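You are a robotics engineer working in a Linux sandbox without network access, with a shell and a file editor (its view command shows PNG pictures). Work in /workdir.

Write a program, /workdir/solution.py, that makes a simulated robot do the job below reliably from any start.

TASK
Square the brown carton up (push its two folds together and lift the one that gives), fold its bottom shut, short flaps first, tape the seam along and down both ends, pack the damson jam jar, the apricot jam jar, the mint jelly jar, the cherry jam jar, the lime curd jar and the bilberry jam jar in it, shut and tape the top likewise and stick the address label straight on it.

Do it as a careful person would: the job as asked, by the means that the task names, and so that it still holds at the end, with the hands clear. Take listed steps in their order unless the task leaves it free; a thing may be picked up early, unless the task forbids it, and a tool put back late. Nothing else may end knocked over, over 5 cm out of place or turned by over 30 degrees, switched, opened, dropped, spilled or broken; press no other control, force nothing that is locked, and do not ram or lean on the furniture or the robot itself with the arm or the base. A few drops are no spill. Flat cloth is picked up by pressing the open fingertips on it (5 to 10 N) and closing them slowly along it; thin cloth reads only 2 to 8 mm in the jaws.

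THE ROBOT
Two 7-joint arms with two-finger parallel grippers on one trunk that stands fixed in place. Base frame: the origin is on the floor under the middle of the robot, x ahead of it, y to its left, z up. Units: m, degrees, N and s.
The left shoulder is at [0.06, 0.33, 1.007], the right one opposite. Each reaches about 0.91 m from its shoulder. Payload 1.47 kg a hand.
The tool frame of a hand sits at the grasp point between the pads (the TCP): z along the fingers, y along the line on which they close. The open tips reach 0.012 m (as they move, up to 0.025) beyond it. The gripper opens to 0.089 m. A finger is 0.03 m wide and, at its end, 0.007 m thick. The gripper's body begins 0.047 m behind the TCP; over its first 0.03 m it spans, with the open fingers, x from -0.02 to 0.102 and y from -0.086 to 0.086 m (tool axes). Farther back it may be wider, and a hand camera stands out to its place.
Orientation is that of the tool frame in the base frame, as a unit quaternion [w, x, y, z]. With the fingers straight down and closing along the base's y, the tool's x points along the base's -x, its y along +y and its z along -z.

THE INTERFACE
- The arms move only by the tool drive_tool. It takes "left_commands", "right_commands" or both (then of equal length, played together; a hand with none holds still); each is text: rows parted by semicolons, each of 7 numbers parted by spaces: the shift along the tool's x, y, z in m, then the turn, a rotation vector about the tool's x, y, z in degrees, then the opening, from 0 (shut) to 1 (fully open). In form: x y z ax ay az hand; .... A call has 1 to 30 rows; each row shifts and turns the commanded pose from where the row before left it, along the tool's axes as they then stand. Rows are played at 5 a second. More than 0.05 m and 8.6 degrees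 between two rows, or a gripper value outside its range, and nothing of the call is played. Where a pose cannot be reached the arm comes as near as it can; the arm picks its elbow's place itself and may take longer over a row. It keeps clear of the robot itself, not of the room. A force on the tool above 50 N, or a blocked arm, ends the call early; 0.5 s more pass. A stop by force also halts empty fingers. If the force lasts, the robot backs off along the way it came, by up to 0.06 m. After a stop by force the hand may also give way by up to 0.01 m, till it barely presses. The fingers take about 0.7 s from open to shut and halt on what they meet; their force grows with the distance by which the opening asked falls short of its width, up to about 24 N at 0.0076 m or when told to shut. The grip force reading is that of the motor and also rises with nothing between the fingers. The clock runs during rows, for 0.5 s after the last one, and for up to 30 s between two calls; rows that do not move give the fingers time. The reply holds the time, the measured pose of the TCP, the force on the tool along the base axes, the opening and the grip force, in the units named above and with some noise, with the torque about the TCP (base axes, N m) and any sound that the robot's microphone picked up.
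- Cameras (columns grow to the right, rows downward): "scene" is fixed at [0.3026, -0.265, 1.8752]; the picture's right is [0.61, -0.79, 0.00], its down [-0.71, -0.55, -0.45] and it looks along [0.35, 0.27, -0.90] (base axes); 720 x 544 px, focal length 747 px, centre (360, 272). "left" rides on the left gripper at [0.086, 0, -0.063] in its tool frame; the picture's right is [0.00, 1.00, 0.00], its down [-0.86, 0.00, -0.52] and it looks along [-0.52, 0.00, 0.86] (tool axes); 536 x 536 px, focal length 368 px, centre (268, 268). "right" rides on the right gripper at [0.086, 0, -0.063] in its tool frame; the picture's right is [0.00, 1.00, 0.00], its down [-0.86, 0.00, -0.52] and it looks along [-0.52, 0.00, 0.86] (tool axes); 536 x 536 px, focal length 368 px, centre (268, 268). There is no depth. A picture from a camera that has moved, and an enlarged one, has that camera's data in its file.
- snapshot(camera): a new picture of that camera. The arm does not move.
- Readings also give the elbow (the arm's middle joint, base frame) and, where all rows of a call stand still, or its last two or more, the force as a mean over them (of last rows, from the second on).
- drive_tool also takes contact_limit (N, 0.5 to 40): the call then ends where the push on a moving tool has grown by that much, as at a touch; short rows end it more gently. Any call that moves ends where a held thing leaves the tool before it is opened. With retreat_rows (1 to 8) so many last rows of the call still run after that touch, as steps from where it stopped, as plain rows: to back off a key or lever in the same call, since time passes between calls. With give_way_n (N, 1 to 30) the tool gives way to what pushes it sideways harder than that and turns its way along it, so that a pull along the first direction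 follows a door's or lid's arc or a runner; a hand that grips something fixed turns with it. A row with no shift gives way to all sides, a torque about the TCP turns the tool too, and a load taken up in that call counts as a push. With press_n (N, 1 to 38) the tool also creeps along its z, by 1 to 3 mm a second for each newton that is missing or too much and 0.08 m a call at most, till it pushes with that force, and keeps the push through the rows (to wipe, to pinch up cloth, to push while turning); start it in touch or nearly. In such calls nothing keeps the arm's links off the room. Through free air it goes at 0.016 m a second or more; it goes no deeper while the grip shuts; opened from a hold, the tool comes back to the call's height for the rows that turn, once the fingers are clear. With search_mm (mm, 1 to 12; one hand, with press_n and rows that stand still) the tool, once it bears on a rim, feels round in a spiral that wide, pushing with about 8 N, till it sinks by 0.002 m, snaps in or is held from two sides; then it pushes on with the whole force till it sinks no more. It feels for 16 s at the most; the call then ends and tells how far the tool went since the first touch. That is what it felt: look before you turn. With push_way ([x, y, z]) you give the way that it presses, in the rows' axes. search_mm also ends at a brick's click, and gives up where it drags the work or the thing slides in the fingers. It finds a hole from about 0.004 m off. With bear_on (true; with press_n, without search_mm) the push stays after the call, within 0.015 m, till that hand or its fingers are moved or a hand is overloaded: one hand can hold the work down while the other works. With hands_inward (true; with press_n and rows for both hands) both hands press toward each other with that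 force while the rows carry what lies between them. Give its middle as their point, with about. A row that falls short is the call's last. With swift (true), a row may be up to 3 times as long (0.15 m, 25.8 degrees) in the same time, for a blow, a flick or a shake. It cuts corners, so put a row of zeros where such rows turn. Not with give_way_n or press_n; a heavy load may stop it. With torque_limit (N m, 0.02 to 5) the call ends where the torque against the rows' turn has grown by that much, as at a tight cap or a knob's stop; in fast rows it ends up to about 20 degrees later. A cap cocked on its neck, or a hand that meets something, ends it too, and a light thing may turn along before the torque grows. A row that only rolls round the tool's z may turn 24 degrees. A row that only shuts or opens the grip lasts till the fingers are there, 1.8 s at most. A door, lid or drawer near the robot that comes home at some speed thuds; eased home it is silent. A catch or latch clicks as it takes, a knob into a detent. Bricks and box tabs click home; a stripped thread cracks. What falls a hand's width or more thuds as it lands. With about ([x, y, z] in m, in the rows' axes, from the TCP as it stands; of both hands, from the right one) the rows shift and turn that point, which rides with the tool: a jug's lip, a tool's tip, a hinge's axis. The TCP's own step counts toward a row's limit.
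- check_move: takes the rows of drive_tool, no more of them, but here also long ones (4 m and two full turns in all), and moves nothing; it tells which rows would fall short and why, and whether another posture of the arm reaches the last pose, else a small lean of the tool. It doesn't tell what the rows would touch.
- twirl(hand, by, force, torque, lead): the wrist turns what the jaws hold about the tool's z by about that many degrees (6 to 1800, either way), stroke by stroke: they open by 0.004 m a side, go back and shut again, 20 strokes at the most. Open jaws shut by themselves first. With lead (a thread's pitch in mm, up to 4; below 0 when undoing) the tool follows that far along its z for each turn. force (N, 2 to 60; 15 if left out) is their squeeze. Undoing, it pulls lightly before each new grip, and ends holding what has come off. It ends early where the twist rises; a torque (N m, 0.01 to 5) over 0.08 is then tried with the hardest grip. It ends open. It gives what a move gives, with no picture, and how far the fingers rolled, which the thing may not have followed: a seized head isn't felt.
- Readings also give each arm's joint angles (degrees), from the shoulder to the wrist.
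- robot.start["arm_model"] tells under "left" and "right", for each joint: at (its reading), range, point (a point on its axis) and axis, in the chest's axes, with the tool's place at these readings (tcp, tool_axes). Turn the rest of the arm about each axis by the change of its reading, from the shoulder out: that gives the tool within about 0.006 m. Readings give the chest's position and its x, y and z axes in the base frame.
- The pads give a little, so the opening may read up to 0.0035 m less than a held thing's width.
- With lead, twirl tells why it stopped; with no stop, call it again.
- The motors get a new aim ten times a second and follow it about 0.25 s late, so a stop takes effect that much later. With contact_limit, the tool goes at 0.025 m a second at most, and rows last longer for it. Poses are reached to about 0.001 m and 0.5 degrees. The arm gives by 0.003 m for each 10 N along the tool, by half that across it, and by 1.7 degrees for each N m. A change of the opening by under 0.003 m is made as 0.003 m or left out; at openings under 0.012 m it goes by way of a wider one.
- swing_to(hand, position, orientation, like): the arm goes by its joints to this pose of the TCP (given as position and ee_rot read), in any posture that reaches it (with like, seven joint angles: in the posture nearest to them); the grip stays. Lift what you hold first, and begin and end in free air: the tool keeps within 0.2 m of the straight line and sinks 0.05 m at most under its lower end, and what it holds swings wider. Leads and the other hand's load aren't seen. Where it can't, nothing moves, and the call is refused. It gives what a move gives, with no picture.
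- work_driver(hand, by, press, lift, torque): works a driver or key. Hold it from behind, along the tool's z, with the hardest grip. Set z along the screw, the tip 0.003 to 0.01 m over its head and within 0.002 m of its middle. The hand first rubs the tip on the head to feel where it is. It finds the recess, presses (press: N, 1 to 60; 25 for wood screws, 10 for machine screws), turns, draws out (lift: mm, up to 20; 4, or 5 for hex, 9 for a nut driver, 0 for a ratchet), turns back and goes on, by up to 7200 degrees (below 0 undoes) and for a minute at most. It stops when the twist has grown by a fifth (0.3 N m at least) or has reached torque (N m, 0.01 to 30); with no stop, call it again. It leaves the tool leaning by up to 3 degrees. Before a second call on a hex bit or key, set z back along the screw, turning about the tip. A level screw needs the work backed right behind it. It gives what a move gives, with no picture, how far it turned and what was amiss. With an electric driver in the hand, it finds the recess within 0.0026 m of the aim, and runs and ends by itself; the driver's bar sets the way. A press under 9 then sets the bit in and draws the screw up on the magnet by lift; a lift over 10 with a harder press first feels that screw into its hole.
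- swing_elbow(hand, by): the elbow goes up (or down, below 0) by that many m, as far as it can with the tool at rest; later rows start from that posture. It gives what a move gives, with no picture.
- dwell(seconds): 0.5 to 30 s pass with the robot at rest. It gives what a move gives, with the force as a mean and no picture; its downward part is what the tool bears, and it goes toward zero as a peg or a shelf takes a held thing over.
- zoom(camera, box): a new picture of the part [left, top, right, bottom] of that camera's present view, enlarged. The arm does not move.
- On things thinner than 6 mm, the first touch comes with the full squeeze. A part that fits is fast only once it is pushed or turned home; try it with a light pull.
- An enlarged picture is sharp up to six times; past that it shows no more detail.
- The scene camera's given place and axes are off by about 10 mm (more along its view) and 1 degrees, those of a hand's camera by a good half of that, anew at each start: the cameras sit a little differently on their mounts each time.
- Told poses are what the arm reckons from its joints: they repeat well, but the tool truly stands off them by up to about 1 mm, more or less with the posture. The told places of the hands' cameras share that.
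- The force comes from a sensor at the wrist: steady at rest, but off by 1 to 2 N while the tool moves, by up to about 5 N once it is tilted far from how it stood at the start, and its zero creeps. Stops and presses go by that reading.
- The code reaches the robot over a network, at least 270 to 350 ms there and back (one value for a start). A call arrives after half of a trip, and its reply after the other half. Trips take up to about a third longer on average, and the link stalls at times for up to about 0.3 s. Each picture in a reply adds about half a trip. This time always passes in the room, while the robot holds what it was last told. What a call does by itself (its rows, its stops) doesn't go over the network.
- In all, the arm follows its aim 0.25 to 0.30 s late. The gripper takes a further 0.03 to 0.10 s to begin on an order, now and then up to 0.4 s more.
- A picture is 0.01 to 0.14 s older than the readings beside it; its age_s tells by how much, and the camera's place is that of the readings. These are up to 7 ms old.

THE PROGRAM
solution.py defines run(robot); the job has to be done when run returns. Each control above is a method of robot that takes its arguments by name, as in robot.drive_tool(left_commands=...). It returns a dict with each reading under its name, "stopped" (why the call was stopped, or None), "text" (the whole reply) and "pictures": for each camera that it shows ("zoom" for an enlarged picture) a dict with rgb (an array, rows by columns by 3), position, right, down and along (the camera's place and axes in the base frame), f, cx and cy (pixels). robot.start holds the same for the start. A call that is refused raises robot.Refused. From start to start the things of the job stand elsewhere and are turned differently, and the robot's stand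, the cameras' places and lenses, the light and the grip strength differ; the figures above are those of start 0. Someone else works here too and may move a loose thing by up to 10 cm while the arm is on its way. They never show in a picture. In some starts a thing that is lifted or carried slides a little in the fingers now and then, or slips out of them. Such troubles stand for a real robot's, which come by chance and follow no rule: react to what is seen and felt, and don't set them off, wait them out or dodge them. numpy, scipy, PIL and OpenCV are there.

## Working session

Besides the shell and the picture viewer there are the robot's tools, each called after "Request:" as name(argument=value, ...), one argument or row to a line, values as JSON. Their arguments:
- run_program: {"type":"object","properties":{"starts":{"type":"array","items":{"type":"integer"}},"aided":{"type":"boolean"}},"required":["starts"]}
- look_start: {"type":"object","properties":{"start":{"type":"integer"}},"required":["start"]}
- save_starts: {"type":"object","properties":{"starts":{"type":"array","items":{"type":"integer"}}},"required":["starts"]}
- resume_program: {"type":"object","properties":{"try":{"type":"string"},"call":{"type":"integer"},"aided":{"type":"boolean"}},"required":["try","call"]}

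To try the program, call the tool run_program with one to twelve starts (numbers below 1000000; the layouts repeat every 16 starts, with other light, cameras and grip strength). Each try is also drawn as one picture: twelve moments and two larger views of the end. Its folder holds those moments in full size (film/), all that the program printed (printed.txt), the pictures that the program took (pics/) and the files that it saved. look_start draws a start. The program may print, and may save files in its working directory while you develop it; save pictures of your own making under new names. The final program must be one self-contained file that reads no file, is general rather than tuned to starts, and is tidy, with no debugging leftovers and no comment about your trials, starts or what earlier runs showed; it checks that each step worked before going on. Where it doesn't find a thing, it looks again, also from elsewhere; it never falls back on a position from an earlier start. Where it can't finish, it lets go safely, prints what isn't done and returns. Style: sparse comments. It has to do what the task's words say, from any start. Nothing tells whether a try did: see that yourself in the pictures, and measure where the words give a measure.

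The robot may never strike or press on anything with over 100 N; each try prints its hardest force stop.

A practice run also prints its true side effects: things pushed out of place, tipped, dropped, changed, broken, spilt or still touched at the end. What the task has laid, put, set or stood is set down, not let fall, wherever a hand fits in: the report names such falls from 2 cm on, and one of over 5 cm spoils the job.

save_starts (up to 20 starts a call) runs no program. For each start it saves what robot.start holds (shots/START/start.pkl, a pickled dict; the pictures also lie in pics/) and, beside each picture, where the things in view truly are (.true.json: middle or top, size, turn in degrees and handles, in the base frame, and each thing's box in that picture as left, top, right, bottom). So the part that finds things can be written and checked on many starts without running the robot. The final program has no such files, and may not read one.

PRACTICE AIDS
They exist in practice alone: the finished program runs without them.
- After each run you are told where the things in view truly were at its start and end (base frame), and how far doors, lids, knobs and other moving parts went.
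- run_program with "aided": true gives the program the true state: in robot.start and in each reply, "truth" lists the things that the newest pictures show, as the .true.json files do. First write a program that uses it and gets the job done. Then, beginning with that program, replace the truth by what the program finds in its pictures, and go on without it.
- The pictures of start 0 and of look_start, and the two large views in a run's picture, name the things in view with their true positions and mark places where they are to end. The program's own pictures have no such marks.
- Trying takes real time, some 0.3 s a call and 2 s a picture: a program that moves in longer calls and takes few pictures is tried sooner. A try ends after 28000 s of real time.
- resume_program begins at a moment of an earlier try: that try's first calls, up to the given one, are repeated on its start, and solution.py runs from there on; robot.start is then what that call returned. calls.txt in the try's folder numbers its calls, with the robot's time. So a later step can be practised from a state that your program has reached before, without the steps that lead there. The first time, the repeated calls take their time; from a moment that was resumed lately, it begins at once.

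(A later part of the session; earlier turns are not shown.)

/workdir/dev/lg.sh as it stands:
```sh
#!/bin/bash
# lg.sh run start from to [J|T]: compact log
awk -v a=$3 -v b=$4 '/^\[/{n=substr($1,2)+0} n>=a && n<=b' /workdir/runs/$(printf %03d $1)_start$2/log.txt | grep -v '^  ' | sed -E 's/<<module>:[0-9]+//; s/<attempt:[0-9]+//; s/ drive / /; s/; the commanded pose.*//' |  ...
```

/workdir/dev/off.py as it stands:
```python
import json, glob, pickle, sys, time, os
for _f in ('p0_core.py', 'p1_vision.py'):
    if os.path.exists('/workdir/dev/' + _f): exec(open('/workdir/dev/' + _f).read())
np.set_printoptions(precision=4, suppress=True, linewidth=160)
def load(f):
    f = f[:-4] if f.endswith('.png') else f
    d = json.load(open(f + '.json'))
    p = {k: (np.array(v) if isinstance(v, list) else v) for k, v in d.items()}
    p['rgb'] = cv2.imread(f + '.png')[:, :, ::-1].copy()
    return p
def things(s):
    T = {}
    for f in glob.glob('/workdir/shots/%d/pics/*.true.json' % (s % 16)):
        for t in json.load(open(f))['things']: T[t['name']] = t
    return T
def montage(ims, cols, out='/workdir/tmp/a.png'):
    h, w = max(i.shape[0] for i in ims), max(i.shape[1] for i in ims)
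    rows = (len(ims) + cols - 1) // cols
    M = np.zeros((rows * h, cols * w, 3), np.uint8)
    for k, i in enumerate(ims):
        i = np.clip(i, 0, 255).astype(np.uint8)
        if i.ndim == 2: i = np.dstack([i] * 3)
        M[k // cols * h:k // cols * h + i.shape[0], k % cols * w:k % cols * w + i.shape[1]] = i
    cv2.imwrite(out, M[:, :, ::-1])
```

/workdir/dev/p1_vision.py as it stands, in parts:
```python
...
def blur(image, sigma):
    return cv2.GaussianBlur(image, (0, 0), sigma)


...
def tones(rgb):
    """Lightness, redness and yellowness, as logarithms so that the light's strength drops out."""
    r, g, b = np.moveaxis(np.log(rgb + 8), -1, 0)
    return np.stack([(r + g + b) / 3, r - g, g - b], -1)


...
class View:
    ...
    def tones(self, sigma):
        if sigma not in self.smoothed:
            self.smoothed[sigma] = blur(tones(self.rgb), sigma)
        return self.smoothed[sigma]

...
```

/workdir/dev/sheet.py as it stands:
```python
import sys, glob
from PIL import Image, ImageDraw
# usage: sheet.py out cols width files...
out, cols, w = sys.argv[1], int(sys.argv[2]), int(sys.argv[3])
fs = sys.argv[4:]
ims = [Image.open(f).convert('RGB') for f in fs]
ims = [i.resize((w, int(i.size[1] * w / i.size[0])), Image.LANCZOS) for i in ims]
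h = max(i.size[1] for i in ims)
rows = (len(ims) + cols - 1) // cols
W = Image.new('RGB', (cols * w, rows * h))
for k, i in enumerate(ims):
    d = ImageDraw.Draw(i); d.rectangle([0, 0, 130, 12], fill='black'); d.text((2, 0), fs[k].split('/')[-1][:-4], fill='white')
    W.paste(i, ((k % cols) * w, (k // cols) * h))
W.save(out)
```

```bash
cd /workdir; grep -n "STEP" runs/044_start52/log.txt; dev/lg.sh 44 52 55 100 T
```

```text
1:=== STEP 0 square the carton up survey after call 0
21:=== STEP 1 square the carton up square after call 16
181:=== STEP 2 fold the bottom shut stand_up after call 162
195:=== STEP 3 fold the bottom shut spread_flaps after call 174
207:=== STEP 4 fold the bottom shut fold after call 184
219:=== STEP 5 tape the bottom tape after call 194
[55 t=114] snaps look_round:822<survey:881 right Bb=0 Rb=-0 Rw=2 in [0.61, -0.015, 0.828] yaw -90.0 tilt 0
[56 t=118] look_round:821<survey:881 | L 0.502 0.406 1.117 F(0.1 -0.4 0.1) T(0.06 0.01 0.02) o=88.8 | R 0.399 -0.233 1.186 F(0.9 0.4 0.0) T(0.00 0.13 0.00) o=88.8 
[57 t=118] snaps look_round:822<survey:881 left in [0.61, -0.015, 0.828] yaw -90.0
[58 t=118] snaps look_round:822<survey:881 right in [0.61, -0.015, 0.828] yaw -90.0
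[59 t=122] look_round:821<survey:881 | L 0.521 0.124 1.117 F(0.1 -0.3 0.2) T(0.03 0.02 0.02) o=88.8 | R 0.537 -0.427 1.138 F(-0.3 0.9 0.1) T(-0.12 0.01 -0.08) o=88.8 
[60 t=122] snaps look_round:822<survey:881 left Fb=0 Lb=0 Lt=0 Lw=2 in [0.61, -0.015, 0.828] yaw -90.0 tilt 0
[61 t=122] snaps look_round:822<survey:881 right Fb=0 Lb=0 Lt=0 Lw=2 Rb=-0 in [0.61, -0.015, 0.828] yaw -90.0 tilt 0
[62 t=127] rest:260<look_round:823 | L 0.420 0.330 1.119 F(0.2 0.0 -0.3) T(0.01 0.04 0.00) o=88.8 | R 0.420 -0.329 1.120 F(0.2 0.7 -0.3) T(-0.09 0.03 0.01) o=88.8 
[63 t=129] swing rest:265<look_round:823 | L 0.420 0.330 1.120 F(0.1 -0.2 0.0) T(0.04 0.01 0.02) o=88.8 
[64 t=131] swing rest:265<look_round:823 | R 0.420 -0.330 1.120 F(0.2 0.5 0.0) T(-0.07 0.04 0.01) o=88.8 
VISION find_gun [ 0.819 -0.528  0.5  ]
VISION find_label [0.679 0.285 0.693 1.485]
VISION find_flat [ 0.656 -0.099  0.205  0.411]
[65 t=136] travel:963<pick_jar:976 | R 0.568 -0.429 0.911 F(0.1 0.4 -0.6) T(-0.06 0.02 0.01) o=75.9 
[66 t=136] snaps pick_jar:977<park:1014 right Bb=0 Bt=0 Bw=178 Fb=0 Rb=-0 Rw=2 in [0.61, -0.015, 0.828] yaw -90.0 tilt 0
[67 t=138] pick_jar:984<park:1014 | R 0.568 -0.431 0.856 F(0.3 0.2 0.6) T(-0.03 0.05 0.01) o=75.9 
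[68 t=141] pick_jar:985<park:1014 | R 0.568 -0.431 0.801 F(0.4 0.7 -0.2) T(-0.10 0.07 0.01) o=75.9 
[69 t=144] grip:248<lift:991 | R 0.569 -0.431 0.801 F(0.6 0.9 0.3) T(-0.05 -0.02 0.01) o=50.0 
[70 t=145] lift:993<pick_jar:987 | R 0.568 -0.431 0.871 F(0.3 0.7 -1.9) T(-0.11 0.06 0.00) o=50.0 
[71 t=148] travel:963<put:1007 | R 0.566 -0.402 0.891 F(0.2 0.0 -2.1) T(0.00 0.03 0.01) o=50.0 
[72 t=149] set_down:1000<put:1008 | R 0.566 -0.403 0.831 F(0.9 0.4 -2.0) T(-0.06 0.12 0.01) o=50.0 
[73 t=151] set_down:1001<put:1008 | R 0.566 -0.404 0.801 F(0.2 0.5 -2.1) T(-0.08 0.03 0.00) o=50.0 TOUCH
[74 t=153] release:255<put:1009 | R 0.566 -0.404 0.801 F(0.6 0.5 -0.1) T(-0.07 0.09 0.01) o=74.5 
[75 t=155] put:1010<park:1022 | R 0.565 -0.401 0.901 F(0.2 0.5 -0.3) T(-0.07 0.05 0.00) o=74.5 
[76 t=158] travel:963<pick_jar:976 | R 0.666 -0.370 0.910 F(-0.2 0.5 0.0) T(-0.06 -0.02 0.01) o=74.5 
[77 t=158] snaps pick_jar:977<park:1014 right Bb=0 Bt=0 Bw=178 Rb=-0 Rt=-0 Rw=2 in [0.61, -0.015, 0.828] yaw -90.0 tilt 0
[78 t=160] pick_jar:984<park:1014 | R 0.667 -0.370 0.856 F(0.2 0.6 0.3) T(-0.09 0.02 0.00) o=74.5 
[79 t=163] pick_jar:985<park:1014 | R 0.666 -0.370 0.800 F(0.9 0.4 0.2) T(-0.05 0.13 0.02) o=74.5 
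[80 t=165] grip:248<lift:991 | R 0.666 -0.370 0.800 F(1.1 0.8 0.2) T(-0.07 0.05 0.01) o=49.7 
[81 t=166] lift:993<pick_jar:987 | R 0.666 -0.370 0.870 F(0.6 0.5 -2.7) T(-0.07 0.10 0.01) o=49.7 
[82 t=169] travel:963<put:1007 | R 0.590 -0.603 0.888 F(0.5 0.2 -1.9) T(-0.03 0.07 0.01) o=49.7 
[83 t=170] set_down:1000<put:1008 | R 0.590 -0.603 0.829 F(0.3 0.0 -1.4) T(-0.01 0.04 0.00) o=49.7 
[84 t=173] set_down:1001<put:1008 | R 0.590 -0.603 0.800 F(0.4 0.8 -2.1) T(-0.13 0.07 0.01) o=49.7 TOUCH
[85 t=175] release:255<put:1009 | R 0.590 -0.603 0.800 F(0.7 1.0 -0.3) T(-0.16 0.11 0.01) o=74.0 
[86 t=176] put:1010<park:1022 | R 0.589 -0.602 0.899 F(0.3 0.3 -0.9) T(-0.04 0.05 0.01) o=74.0 
[87 t=179] travel:963<pick_jar:976 | L 0.533 0.162 0.910 F(0.1 -0.3 0.2) T(0.05 0.03 0.01) o=75.9 
[88 t=179] snaps pick_jar:977<park:1014 left Fb=0 Ft=0 Lb=0 Lt=0 Lw=2 in [0.61, -0.015, 0.828] yaw -90.0 tilt 0
[89 t=181] pick_jar:984<park:1014 | L 0.537 0.163 0.855 F(0.0 -0.1 0.1) T(0.02 0.01 0.02) o=75.9 
[90 t=184] pick_jar:985<park:1014 | L 0.536 0.163 0.800 F(0.4 -0.1 0.1) T(0.03 0.07 0.01) o=75.9 
[91 t=186] grip:248<lift:991 | L 0.536 0.163 0.800 F(0.5 0.2 0.3) T(0.04 0.04 0.02) o=50.0 
[92 t=188] lift:993<pick_jar:987 | L 0.536 0.163 0.870 F(0.1 0.0 -2.0) T(0.02 0.02 0.01) o=50.0 
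[93 t=190] travel:963<put:1007 | L 0.542 0.277 0.890 F(0.3 -0.4 -1.8) T(0.07 0.05 0.01) o=50.0 
[94 t=191] set_down:1000<put:1008 | L 0.542 0.276 0.830 F(0.3 -0.1 -1.6) T(0.01 0.04 0.01) o=50.0 
[95 t=194] set_down:1001<put:1008 | L 0.543 0.276 0.800 F(0.1 -0.1 -1.7) T(0.02 0.02 0.02) o=50.0 TOUCH
[96 t=195] release:255<put:1009 | L 0.543 0.276 0.800 F(0.2 -0.2 0.1) T(0.02 0.04 0.01) o=74.0 
[97 t=197] put:1010<park:1022 | L 0.541 0.277 0.900 F(0.3 0.0 0.1) T(0.00 0.05 0.01) o=74.0 
[98 t=201] travel:963<pick_jar:976 | R 0.765 -0.088 0.868 F(1.1 0.6 0.0) T(-0.03 0.17 0.01) o=74.0 
[99 t=201] snaps pick_jar:977<park:1014 right Bt=0 Bw=178 Ft=0 Lt=0 Lw=2 in [0.61, -0.015, 0.828] yaw -90.0 tilt 0
[100 t=203] pick_jar:984<park:1014 | R 0.803 -0.076 0.829 F(1.1 0.8 0.1) T(-0.06 0.17 -0.03) o=74.0 
```

```bash
cd /workdir; dev/lg.sh 44 52 195 216 T; ls runs/048_start52/pics/*right.png runs/045_start54/pics/*right.png | tr '\n' ' '; cat runs/048_start52/printed.txt; python3 dev/sheet.py tmp/a.png 3 500 runs/048_start52/pics/033_right.png runs/048_start52/pics/078_right.png runs/048_start52/pics/093_right.png runs/045_start54/pics/201_right.png runs/048_start54/pics/033_right.png runs/048_start68/pics/033_right.png
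```

```text
[195 t=458] rest:260<tape:1245 | L 0.421 0.330 1.120 F(0.0 -0.6 0.1) T(0.11 0.01 0.01) o=88.8 | R 0.420 -0.331 1.121 F(-0.4 0.2 -0.7) T(-0.03 -0.05 0.01) o=88.3 
[196 t=462] swing rest:265<tape:1245 | L 0.420 0.330 1.120 F(0.3 -0.5 -0.1) T(0.09 0.05 0.02) o=88.8 
[197 t=465] look_down:830<take_gun:1228 | R 0.619 -0.498 0.982 F(-0.3 0.8 0.1) T(-0.07 0.00 -0.02) o=88.3 
[198 t=465] snaps look_down:831<take_gun:1228 right Bb=45 Bw=88 Fb=51 Lb=89 Lt=-0 Lw=92 in [0.601, 0.013, 0.921] yaw -11.0 tilt 90
VISION find_gun [ 0.82  -0.533  0.   ]
[199 t=467] take_gun:1236<tape:1246 | R 0.618 -0.501 0.818 F(-0.4 0.5 0.1) T(-0.08 -0.07 0.02) o=53.7 
[200 t=470] take_gun:1237<tape:1246 | R 0.618 -0.500 0.773 F(-0.4 0.4 0.3) T(-0.06 -0.06 0.01) o=53.7 
[201 t=472] grip:248<lift:991 | R 0.618 -0.500 0.773 F(0.2 0.5 0.1) T(-0.23 -0.17 0.01) o=21.9 
[202 t=474] lift:993<take_gun:1239 | R 0.617 -0.500 0.843 F(-0.3 0.4 -4.6) T(-0.16 0.33 0.01) o=21.9 
[203 t=477] take_gun:1240<tape:1246 | R 0.618 -0.500 1.053 F(0.0 0.4 -4.2) T(-0.15 0.25 0.00) o=21.9 
[204 t=480] tape:1251 | L 0.535 0.027 1.056 F(0.1 -0.9 0.1) T(0.13 0.04 0.10) o=88.8 
[205 t=484] tape:1252 | L 0.529 0.029 0.956 F(-2.7 2.2 14.5) T(0.15 -0.05 0.05) o=30.0 
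[206 t=490] tape:1272 | L 0.529 0.028 0.956 F(-0.1 0.0 10.5) T(0.20 0.03 0.09) o=35.6 | R 0.753 -0.013 1.081 F(0.1 1.0 -4.2) T(-0.45 0.30 -0.07) o=21.9 
[207 t=492] roll:1264<tape:1275 | L 0.529 0.028 0.956 F(-0.2 -0.1 10.5) T(0.20 0.02 0.10) o=35.6 | R 0.739 -0.011 1.081 F(0.5 0.3 -4.3) T(-0.41 0.29 -0.01) o=21.9 
[208 t=494] roll:1264<tape:1277 | L 0.529 0.028 0.956 F(-0.1 0.0 10.4) T(0.20 0.02 0.10) o=35.6 | R 0.729 -0.009 1.080 F(0.2 0.7 -4.3) T(-0.43 0.29 -0.05) o=21.9 
[209 t=495] roll:1264<tape:1277 | L 0.529 0.028 0.956 F(-0.2 0.0 10.4) T(0.19 0.02 0.09) o=35.6 | R 0.721 -0.008 1.080 F(-0.2 1.0 -4.1) T(-0.46 0.29 -0.13) o=21.9 
[210 t=497] roll:1264<tape:1277 | L 0.529 0.028 0.956 F(-0.1 0.0 10.4) T(0.19 0.01 0.09) o=35.6 | R 0.713 -0.006 1.080 F(0.1 1.1 -4.2) T(-0.45 0.29 -0.09) o=21.9 
[211 t=498] roll:1264<tape:1277 | L 0.529 0.028 0.956 F(-0.2 -0.2 10.5) T(0.21 0.02 0.10) o=35.6 | R 0.706 -0.005 1.081 F(0.0 1.3 -4.6) T(-0.38 0.28 -0.10) o=21.9 
[212 t=500] roll:1264<tape:1277 | L 0.529 0.028 0.956 F(-0.2 0.0 10.5) T(0.19 0.03 0.10) o=35.6 | R 0.698 -0.004 1.080 F(0.1 1.1 -3.8) T(-0.52 0.30 -0.09) o=21.9 
[213 t=501] roll:1264<tape:1279 | L 0.529 0.028 0.956 F(-0.2 -0.1 10.4) T(0.20 -0.01 0.09) o=35.6 | R 0.690 -0.003 1.102 F(0.3 0.9 -4.4) T(-0.42 0.28 -0.05) o=21.9 
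SNAG ('the tape does not stick',) tape 1281
[214 t=504] let_go:1368 | L 0.530 0.027 0.962 F(0.4 -0.7 5.8) T(0.12 0.01 0.08) o=49.7 
[215 t=507] let_go:1369 | L 0.505 0.033 1.062 F(0.1 -0.8 0.1) T(0.12 0.02 0.09) o=49.1 
[216 t=512] travel:963<put:1007 | R 0.619 -0.500 0.864 F(0.7 0.7 0.7) T(-0.33 -0.36 0.01) o=21.9 
runs/045_start54/pics/201_right.png runs/048_start52/pics/000_right.png runs/048_start52/pics/005_right.png runs/048_start52/pics/009_right.png runs/048_start52/pics/012_right.png runs/048_start52/pics/016_right.png runs/048_start52/pics/024_right.png runs/048_start52/pics/033_right.png runs/048_start52/pics/039_right.png runs/048_start52/pics/048_right.png runs/048_start52/pics/054_right.png runs/048_start52/pics/063_right.png runs/048_start52/pics/069_right.png runs/048_start52/pics/077_right.png runs/048_start52/pics/083_right.png runs/048_start52/pics/091_right.png runs/048_start52/pics/097_right.png runs/048_start52/pics/105_right.png -0.203 0 grip 24.7 0/887 0/887 -0.12 0.34 0.01
-0.203 0 grip 24.9 0/889 0/889 -0.09 0.40 0.01
-0.196 0 grip 24.5 0/889 0/889 -0.16 0.37 0.01
-0.203 20 grip 24.6 24/869 24/869 -0.10 0.48 0.01
-0.203 -15 grip 25.0 13/870 13/870 -0.18 0.39 0.01
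-0.203 0 grip 25.1 0/889 0/889 -0.13 0.34 0.01Traceback (most recent call last):
  File "/workdir/dev/sheet.py", line 6, in <module>
    ims = [Image.open(f).convert('RGB') for f in fs]
           ~~~~~~~~~~^^^
    fp = builtins.open(filename, "rb")
FileNotFoundError: [Errno 2] No such file or directory: 'runs/048_start52/pics/078_right.png'
```

```bash
cd /workdir; python3 dev/sheet.py tmp/a.png 3 500 runs/048_start52/pics/033_right.png runs/048_start52/pics/077_right.png runs/048_start52/pics/091_right.png runs/045_start54/pics/201_right.png runs/048_start54/pics/033_right.png runs/048_start68/pics/033_right.png
```

```text
Traceback (most recent call last):
  File "/workdir/dev/sheet.py", line 6, in <module>
    ims = [Image.open(f).convert('RGB') for f in fs]
           ~~~~~~~~~~^^^
FileNotFoundError: [Errno 2] No such file or directory: 'runs/048_start54/pics/033_right.png'
```

View /workdir/tmp/a.png

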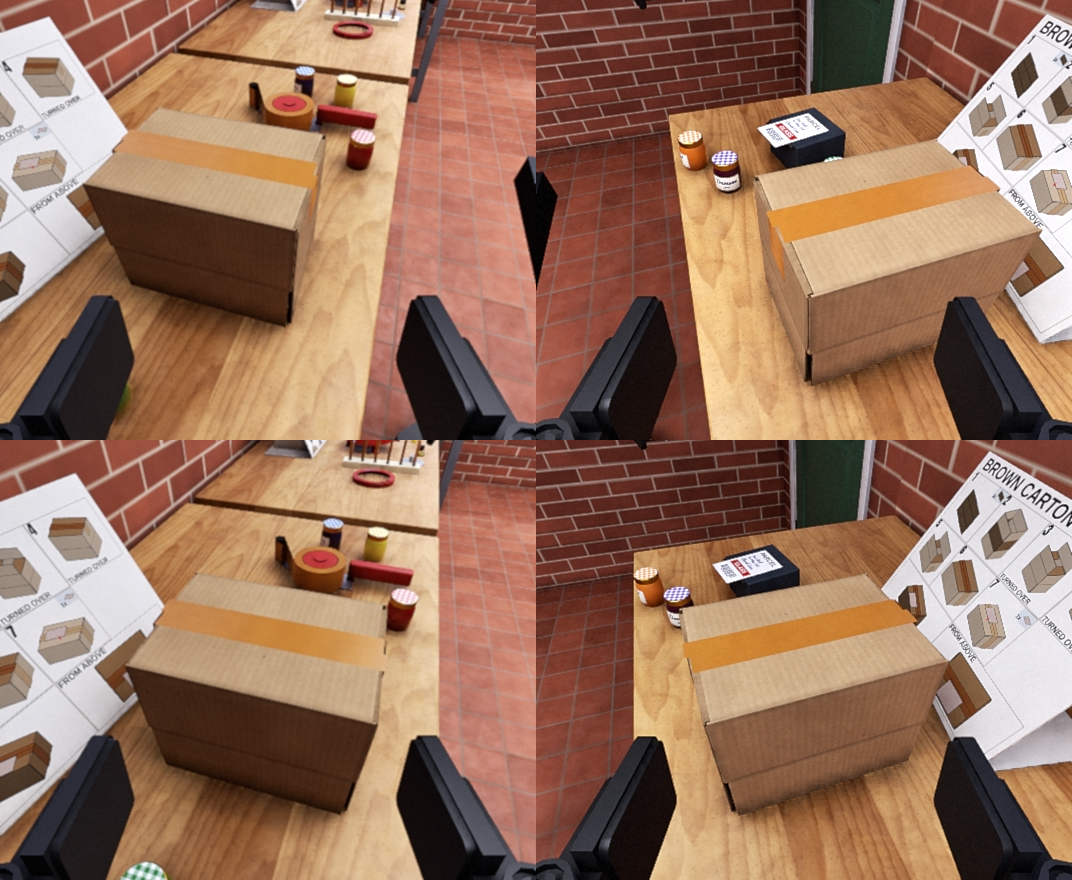

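```bash
cd /workdir; for s in 16 52 54 68; do grep "snaps run" runs/048_start$s/log.txt | grep right | awk '{print $1}' | tr -d '[' | tr '\n' ' '; echo; done; python3 dev/sheet.py tmp/a.png 3 500 runs/048_start52/pics/033_right.png runs/048_start52/pics/077_right.png runs/048_start52/pics/091_right.png runs/045_start54/pics/201_right.png runs/048_start52/pics/105_right.png runs/048_start52/pics/024_right.png
```

```text
(no output)
```

View /workdir/tmp/a.png

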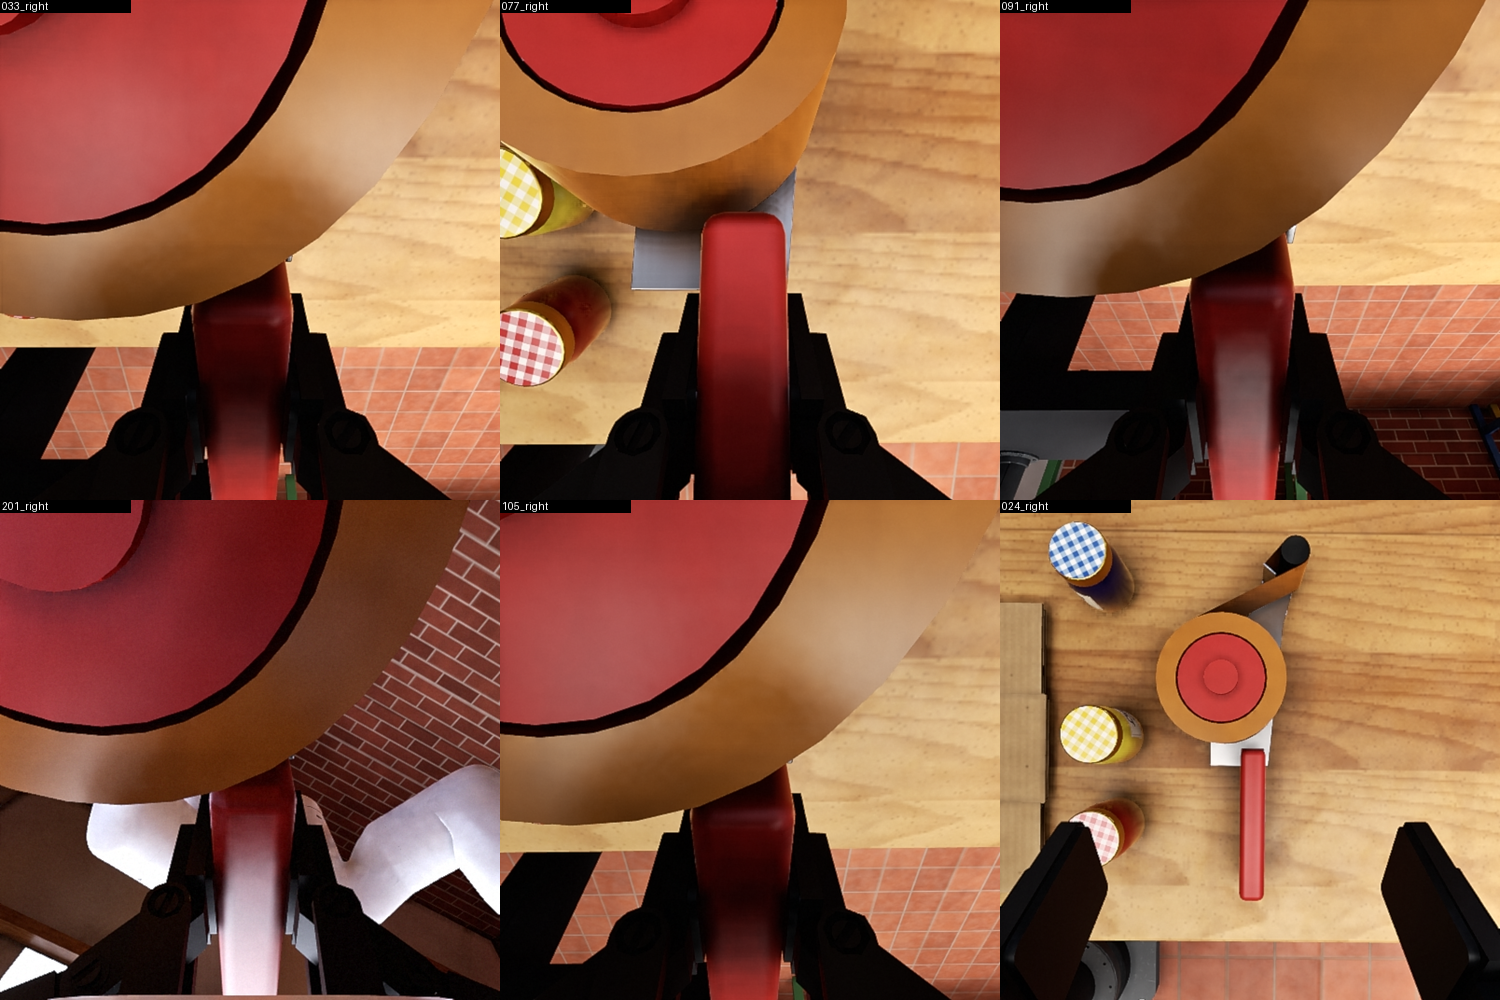

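```bash
cd /workdir; for r in 045 046 047; do echo == $r; cat runs/${r}_start54/printed.txt | cut -c1-150; done; dev/lg.sh 44 52 216 226 T; grep -n "STEP" runs/044_start54/log.txt;  dev/lg.sh 44 54 126 160
```

```text
== 045
roller [-0.13388694  0.00067194  0.00312011]
offset [-0.00238694  0.          0.00312011]
0 55 0 [] 0.6 -0.6 -3.6
0 45 0 [] 0.6 -0.7 -3.4
0 40 0.001 [] 0.4 -0.9 -3.5
0 35 0.002 [] 0.1 -0.7 -3.1
0 30 0.003 [] 0.3 -1.2 -3.6
0 26 0.003 [] 0.5 -1.1 -3.6
0 26 0.006 [] 0.4 -0.7 -3.6
0 26 0.009 [] 0.2 -1.3 -3.1
0 26 0.012 [] 0.2 -1.0 -3.3
0 26 0.016 [] 0.3 -1.2 -3.5
0 26 0.02 [] 0.2 -0.8 -3.2
0 26 0.03 [] 0.4 -0.9 -3.6
== 046
roller [-0.13388694  0.00067194  0.00312011]
offset [0.001 0.    0.003]
0 66 0.002 [] -0.1 -1.0 -3.7
-0.012 60 0.003 [] 0.6 -1.3 -3.8
-0.012 50 0.003 [] 0.1 -0.9 -3.5
-0.012 45 0.003 [] 0.3 -1.3 -3.6
-0.012 40 0.003 [] 0.2 -0.6 -3.5
-0.012 36 0.003 [] 0.3 -1.0 -3.3
-0.012 33 0.003 [] -3.1 -0.9 -2.1
-0.012 30 0.003 [] -6.0 -2.2 1.2
-0.012 27 0.003 [] -8.0 -1.5 2.4
-0.012 24 0.003 [] -9.9 -1.0 4.6
-0.012 20 0.003 [] -11.0 -0.2 10.3
== 047
roller [-0.13388694  0.00067194  0.00312011]
offset [0.001 0.    0.003]
0 45 0 [] 0.5 -0.6 -3.7
0 30 0.003 ['snap'] 0.2 -0.8 -3.6
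[216 t=512] travel:963<put:1007 | R 0.619 -0.500 0.864 F(0.7 0.7 0.7) T(-0.33 -0.36 0.01) o=21.9 
[217 t=514] set_down:1000<put:1008 | R 0.618 -0.500 0.804 F(-1.1 0.5 0.1) T(-0.27 -0.44 0.01) o=21.9 
[218 t=515] set_down:1001<put:1008 | R 0.618 -0.500 0.801 F(-0.6 0.6 -3.0) T(-0.22 -0.07 0.04) o=21.9 TOUCH
[219 t=517] release:255<put:1009 | R 0.617 -0.500 0.802 F(-0.4 0.7 -0.3) T(-0.11 -0.06 0.01) o=45.6 
[220 t=518] put:1010<let_go:1371 | R 0.616 -0.502 0.874 F(0.3 0.3 -0.5) T(-0.06 0.04 0.00) o=45.6 
[221 t=522] rest:260<let_go:1372 | L 0.419 0.330 1.120 F(0.2 -0.3 0.1) T(0.07 0.02 0.01) o=88.8 | R 0.418 -0.332 1.121 F(0.0 0.5 -0.6) T(-0.08 0.01 0.02) o=88.3 
[222 t=523] rest:260<look_round:812 | L 0.420 0.331 1.120 F(0.2 -0.5 0.2) T(0.09 0.03 0.01) o=88.8 | R 0.419 -0.332 1.121 F(-0.3 0.8 -0.2) T(-0.12 -0.05 0.01) o=88.3 
[223 t=527] look_round:821<survey:881 | L 0.592 0.474 1.115 F(0.3 -0.3 0.1) T(0.05 0.04 -0.01) o=88.8 | R 0.576 -0.174 1.100 F(0.2 0.1 -0.2) T(-0.03 0.01 0.04) o=88.3 
[224 t=527] snaps look_round:822<survey:881 left Bb=52 Bt=0 Bw=90 Fb=52 Ft=2 Lb=87 Lt=-0 Lw=90 in [0.561, -0.094, 0.921] yaw -61.0
[225 t=527] snaps look_round:822<survey:881 right Bb=52 Bw=90 Fb=52 Lb=87 Lw=90 Rb=87 Rw=90 in [0.561, -0.094, 0.921] yaw -61.0 tilt 90
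[226 t=531] look_round:821<survey:881 | L 0.456 0.283 1.170 F(0.3 -0.7 0.5) T(0.11 0.09 0.08) o=88.8 | R 0.555 -0.457 1.098 F(0.3 0.0 -0.6) T(-0.05 0.03 0.02) o=88.3 
1:=== STEP 0 square the carton up survey after call 0
22:=== STEP 1 square the carton up square after call 17
100:=== STEP 2 fold the bottom shut stand_up after call 89
113:=== STEP 3 fold the bottom shut spread_flaps after call 100
125:=== STEP 4 fold the bottom shut fold after call 110
137:=== STEP 5 tape the bottom tape after call 120
[126 t=319] take_gun:1237<tape:1246 | R 0.565 -0.451 0.772 F(0.2 -0.4 0.4) o=52.6 
[127 t=322] grip:248<lift:991 | R 0.565 -0.451 0.772 F(1.0 -0.9 -0.1) o=21.8 
[128 t=324] lift:993<take_gun:1239 | R 0.564 -0.450 0.842 F(0.5 -0.9 -4.2) o=21.8 
[129 t=326] take_gun:1240<tape:1246 | R 0.563 -0.451 1.052 F(0.4 -0.6 -4.2) o=21.8 
[130 t=329] tape:1251 | L 0.505 0.033 1.055 F(-0.2 0.1 0.9) o=88.5 
[131 t=333] tape:1252 | L 0.499 0.033 0.956 F(-0.3 1.2 13.3) o=37.1 
[132 t=339] tape:1272 | L 0.499 0.033 0.956 F(-0.3 1.1 13.0) o=36.7 | R 0.722 -0.012 1.080 F(0.4 -1.1 -3.4) o=21.8 
[133 t=341] roll:1264<tape:1275 | L 0.499 0.033 0.956 F(-0.2 1.3 13.2) o=36.7 | R 0.710 -0.010 1.080 F(2.5 -1.4 -3.6) o=21.8 
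[134 t=342] roll:1264<tape:1277 | L 0.499 0.033 0.956 F(-0.9 1.7 13.3) o=36.7 | R 0.703 -0.010 1.080 F(5.1 -1.8 -3.3) o=22.2 
[135 t=344] roll:1264<tape:1277 | L 0.499 0.033 0.956 F(-0.9 1.6 13.4) o=36.7 | R 0.701 -0.009 1.079 F(5.1 -1.9 -3.1) o=22.6 
[136 t=345] roll:1264<tape:1277 | L 0.499 0.033 0.956 F(-1.0 1.7 13.5) o=36.7 | R 0.699 -0.009 1.079 F(5.4 -2.2 -3.4) o=22.6 
[137 t=347] roll:1264<tape:1279 | L 0.499 0.033 0.956 F(-1.2 1.6 13.4) o=36.7 | R 0.698 -0.009 1.101 F(5.5 -1.7 -3.9) o=23.0 heard: rip
[138 t=350] roll:1264<tape:1282 | L 0.499 0.033 0.956 F(-0.8 1.7 13.4) o=36.7 | R 0.677 -0.005 1.145 F(5.4 -1.8 0.9) o=25.0 heard: rip
[139 t=353] roll:1264<tape:1283 | L 0.499 0.033 0.956 F(-0.6 1.1 13.1) o=36.7 | R 0.617 0.008 1.148 F(1.3 -1.5 6.8) o=21.8 heard: rip
[140 t=358] tape:1284 | L 0.616 0.178 1.015 F(-0.6 0.1 1.0) o=44.9 
[141 t=364] roll:1264<tape:1286 | R 0.451 0.039 1.124 F(0.5 -1.1 3.6) o=21.8 heard: rip, rip, rip
[142 t=369] roll:1264<tape:1287 | R 0.315 0.064 1.073 F(0.4 -0.9 4.0) o=22.2 heard: rip, rip
[143 t=371] tape:1288 | L 0.590 0.029 0.955 F(-2.9 1.6 12.5) o=45.6 heard: rip
[144 t=374] tape:1290 | L 0.590 0.029 0.955 F(-2.7 1.4 12.7) o=45.6 | R 0.257 0.073 1.026 F(0.2 -1.0 -3.5) o=21.8 
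[145 t=376] roll:1264<tape:1293 | L 0.590 0.029 0.955 F(-2.7 1.5 12.5) o=45.6 | R 0.260 0.074 1.027 F(-1.2 -0.7 -3.5) o=21.8 
[146 t=377] roll:1264<tape:1293 | L 0.591 0.029 0.955 F(-1.4 1.0 12.1) o=45.2 | R 0.262 0.073 1.028 F(-3.4 -0.2 -3.1) o=21.8 
[147 t=379] roll:1264<tape:1293 | L 0.591 0.029 0.956 F(-1.0 0.7 12.1) o=45.2 | R 0.262 0.073 1.028 F(-3.8 -0.2 -3.1) o=21.8 heard: rip
[148 t=381] roll:1264<tape:1295 | L 0.591 0.029 0.956 F(-0.9 1.0 11.8) o=44.9 | R 0.262 0.074 1.011 F(-3.5 0.0 -3.0) o=21.8 
[149 t=383] roll:1264<tape:1296 | L 0.592 0.029 0.955 F(-0.2 0.7 11.6) o=44.5 | R 0.263 0.074 0.986 F(-4.4 -0.3 -2.9) o=21.8 heard: rip
[150 t=385] tape:1299 | L 0.592 0.029 0.955 F(-0.6 0.8 11.7) o=44.9 | R 0.315 0.062 1.043 F(0.5 -1.1 -3.9) o=21.8 
[151 t=387] tape:1299 | L 0.592 0.029 0.955 F(-0.4 0.6 11.6) o=44.9 | R 0.364 0.055 1.073 F(-2.4 -0.7 -1.8) o=21.8 
[152 t=388] tape:1299 | L 0.592 0.029 0.955 F(0.6 0.7 11.2) o=44.9 | R 0.387 0.052 1.084 F(-7.4 0.2 2.8) o=22.2 
SNAG ('the tape is not cut',) tape 1303
[153 t=391] let_go:1368 | L 0.592 0.029 0.955 F(-0.1 0.2 0.9) o=58.1 
[154 t=393] let_go:1369 | L 0.594 0.052 1.059 F(0.1 0.1 0.7) o=58.1 
[155 t=399] travel:963<put:1007 | R 0.566 -0.451 0.863 F(0.5 -0.6 -4.0) o=21.8 heard: snap
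[156 t=400] set_down:1000<put:1008 | R 0.566 -0.451 0.803 F(0.3 -0.6 -3.3) o=21.8 
[157 t=403] set_down:1001<put:1008 | R 0.566 -0.451 0.773 F(0.4 -1.4 -2.4) o=21.8 TOUCH
[158 t=406] release:255<put:1009 | R 0.566 -0.452 0.771 F(0.2 -0.7 0.0) o=46.4 
[159 t=407] put:1010<let_go:1371 | R 0.567 -0.450 0.872 F(0.7 -0.6 0.1) o=46.4 
[160 t=412] rest:260<let_go:1372 | L 0.420 0.329 1.119 F(-0.2 0.7 0.6) o=88.9 | R 0.421 -0.330 1.120 F(0.5 -0.7 0.2) o=88.9 
```

```bash
cd /workdir; cp dev/p2_job.py dev/p2_job.v3; cp dev/p1_vision.py dev/p1_vision.v3; cp dev/p0_core.py dev/p0_core.v3
cat > tmp/t.py <<'EOF'
exec(open('/workdir/dev/off.py').read())
def hub(f):
    rgb = np.float32(load(f)['rgb'])
    return (blur(tones(rgb), 2) @ np.float32([0, 1, -1]) > 0.2)[:300, :340]
import os
fs = sorted(glob.glob('/workdir/runs/048_start*/pics/*_right.png'))
ims=[]
for s in (16,52,54,68):
    held=[]
    for f in sorted(glob.glob('/workdir/runs/048_start%d/pics/*_right.png' % s)):
        m = hub(f)
        if m.mean() > 0.15: held.append((f[-13:-10], m))
    print(s, [(n, round(m.mean(),3), round((m ^ held[0][1]).mean(),3)) for n, m in held])
    ims += [m*255 for n,m in held]
ims.append(hub('/workdir/runs/045_start54/pics/201_right.png')*255)
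montage(ims, 6)
EOF
python3 tmp/t.py; tail -12 runs/044_start55/log.txt | cut -c1-200; grep -n "STEP 17" runs/044_start55/log.txt
```

```text
16 [('000', np.float64(0.202), np.float64(0.0)), ('016', np.float64(0.258), np.float64(0.33)), ('032', np.float64(0.603), np.float64(0.564)), ('048', np.float64(0.615), np.float64(0.569)), ('064', np.float64(0.801), np.float64(0.662)), ('079', np.float64(0.304), np.float64(0.506)), ('093', np.float64(0.48), np.float64(0.566)), ('107', np.float64(0.605), np.float64(0.564))]
52 [('000', np.float64(0.49), np.float64(0.0)), ('016', np.float64(0.333), np.float64(0.606)), ('033', np.float64(0.676), np.float64(0.547)), ('048', np.float64(0.671), np.float64(0.548)), ('063', np.float64(0.855), np.float64(0.522)), ('077', np.float64(0.352), np.float64(0.745)), ('091', np.float64(0.554), np.float64(0.639)), ('105', np.float64(0.674), np.float64(0.545))]
54 [('000', np.float64(0.167), np.float64(0.0)), ('018', np.float64(0.28), np.float64(0.274)), ('034', np.float64(0.727), np.float64(0.635)), ('050', np.float64(0.734), np.float64(0.639)), ('066', np.float64(0.854), np.float64(0.702)), ('080', np.float64(0.406), np.float64(0.497)), ('094', np.float64(0.418), np.float64(0.461)), ('107', np.float64(0.721), np.float64(0.63))]
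68 [('000', np.float64(0.3), np.float64(0.0)), ('018', np.float64(0.333), np.float64(0.47)), ('035', np.float64(0.75), np.float64(0.533)), ('051', np.float64(0.726), np.float64(0.522)), ('067', np.float64(0.893), np.float64(0.602)), ('081', np.float64(0.37), np.float64(0.49)), ('095', np.float64(0.589), np.float64(0.49)), ('109', np.float64(0.733), np.float64(0.526))]
    job.attempt(step) if hasattr(job, 'attempt') else step()
    ~~~~~~~~~~~^^^^^^
  File "solution.py", line 1385, in attempt
    raise trouble
  File "solution.py", line 1381, in attempt
    return step() if self.state == before else None
           ~~~~^^
  File "solution.py", line 1321, in stick_label
    raise Snag('the label is not where it was')
<run_path>.Snag: the label is not where it was

[434 t=1061] snaps <module>:74<_run_code:88 scene Bt=90 Bw=88 Ft=90 Rt=90 Rw=92 tilt 90
361:=== STEP 17 stick the label on stick_label after call 315
```

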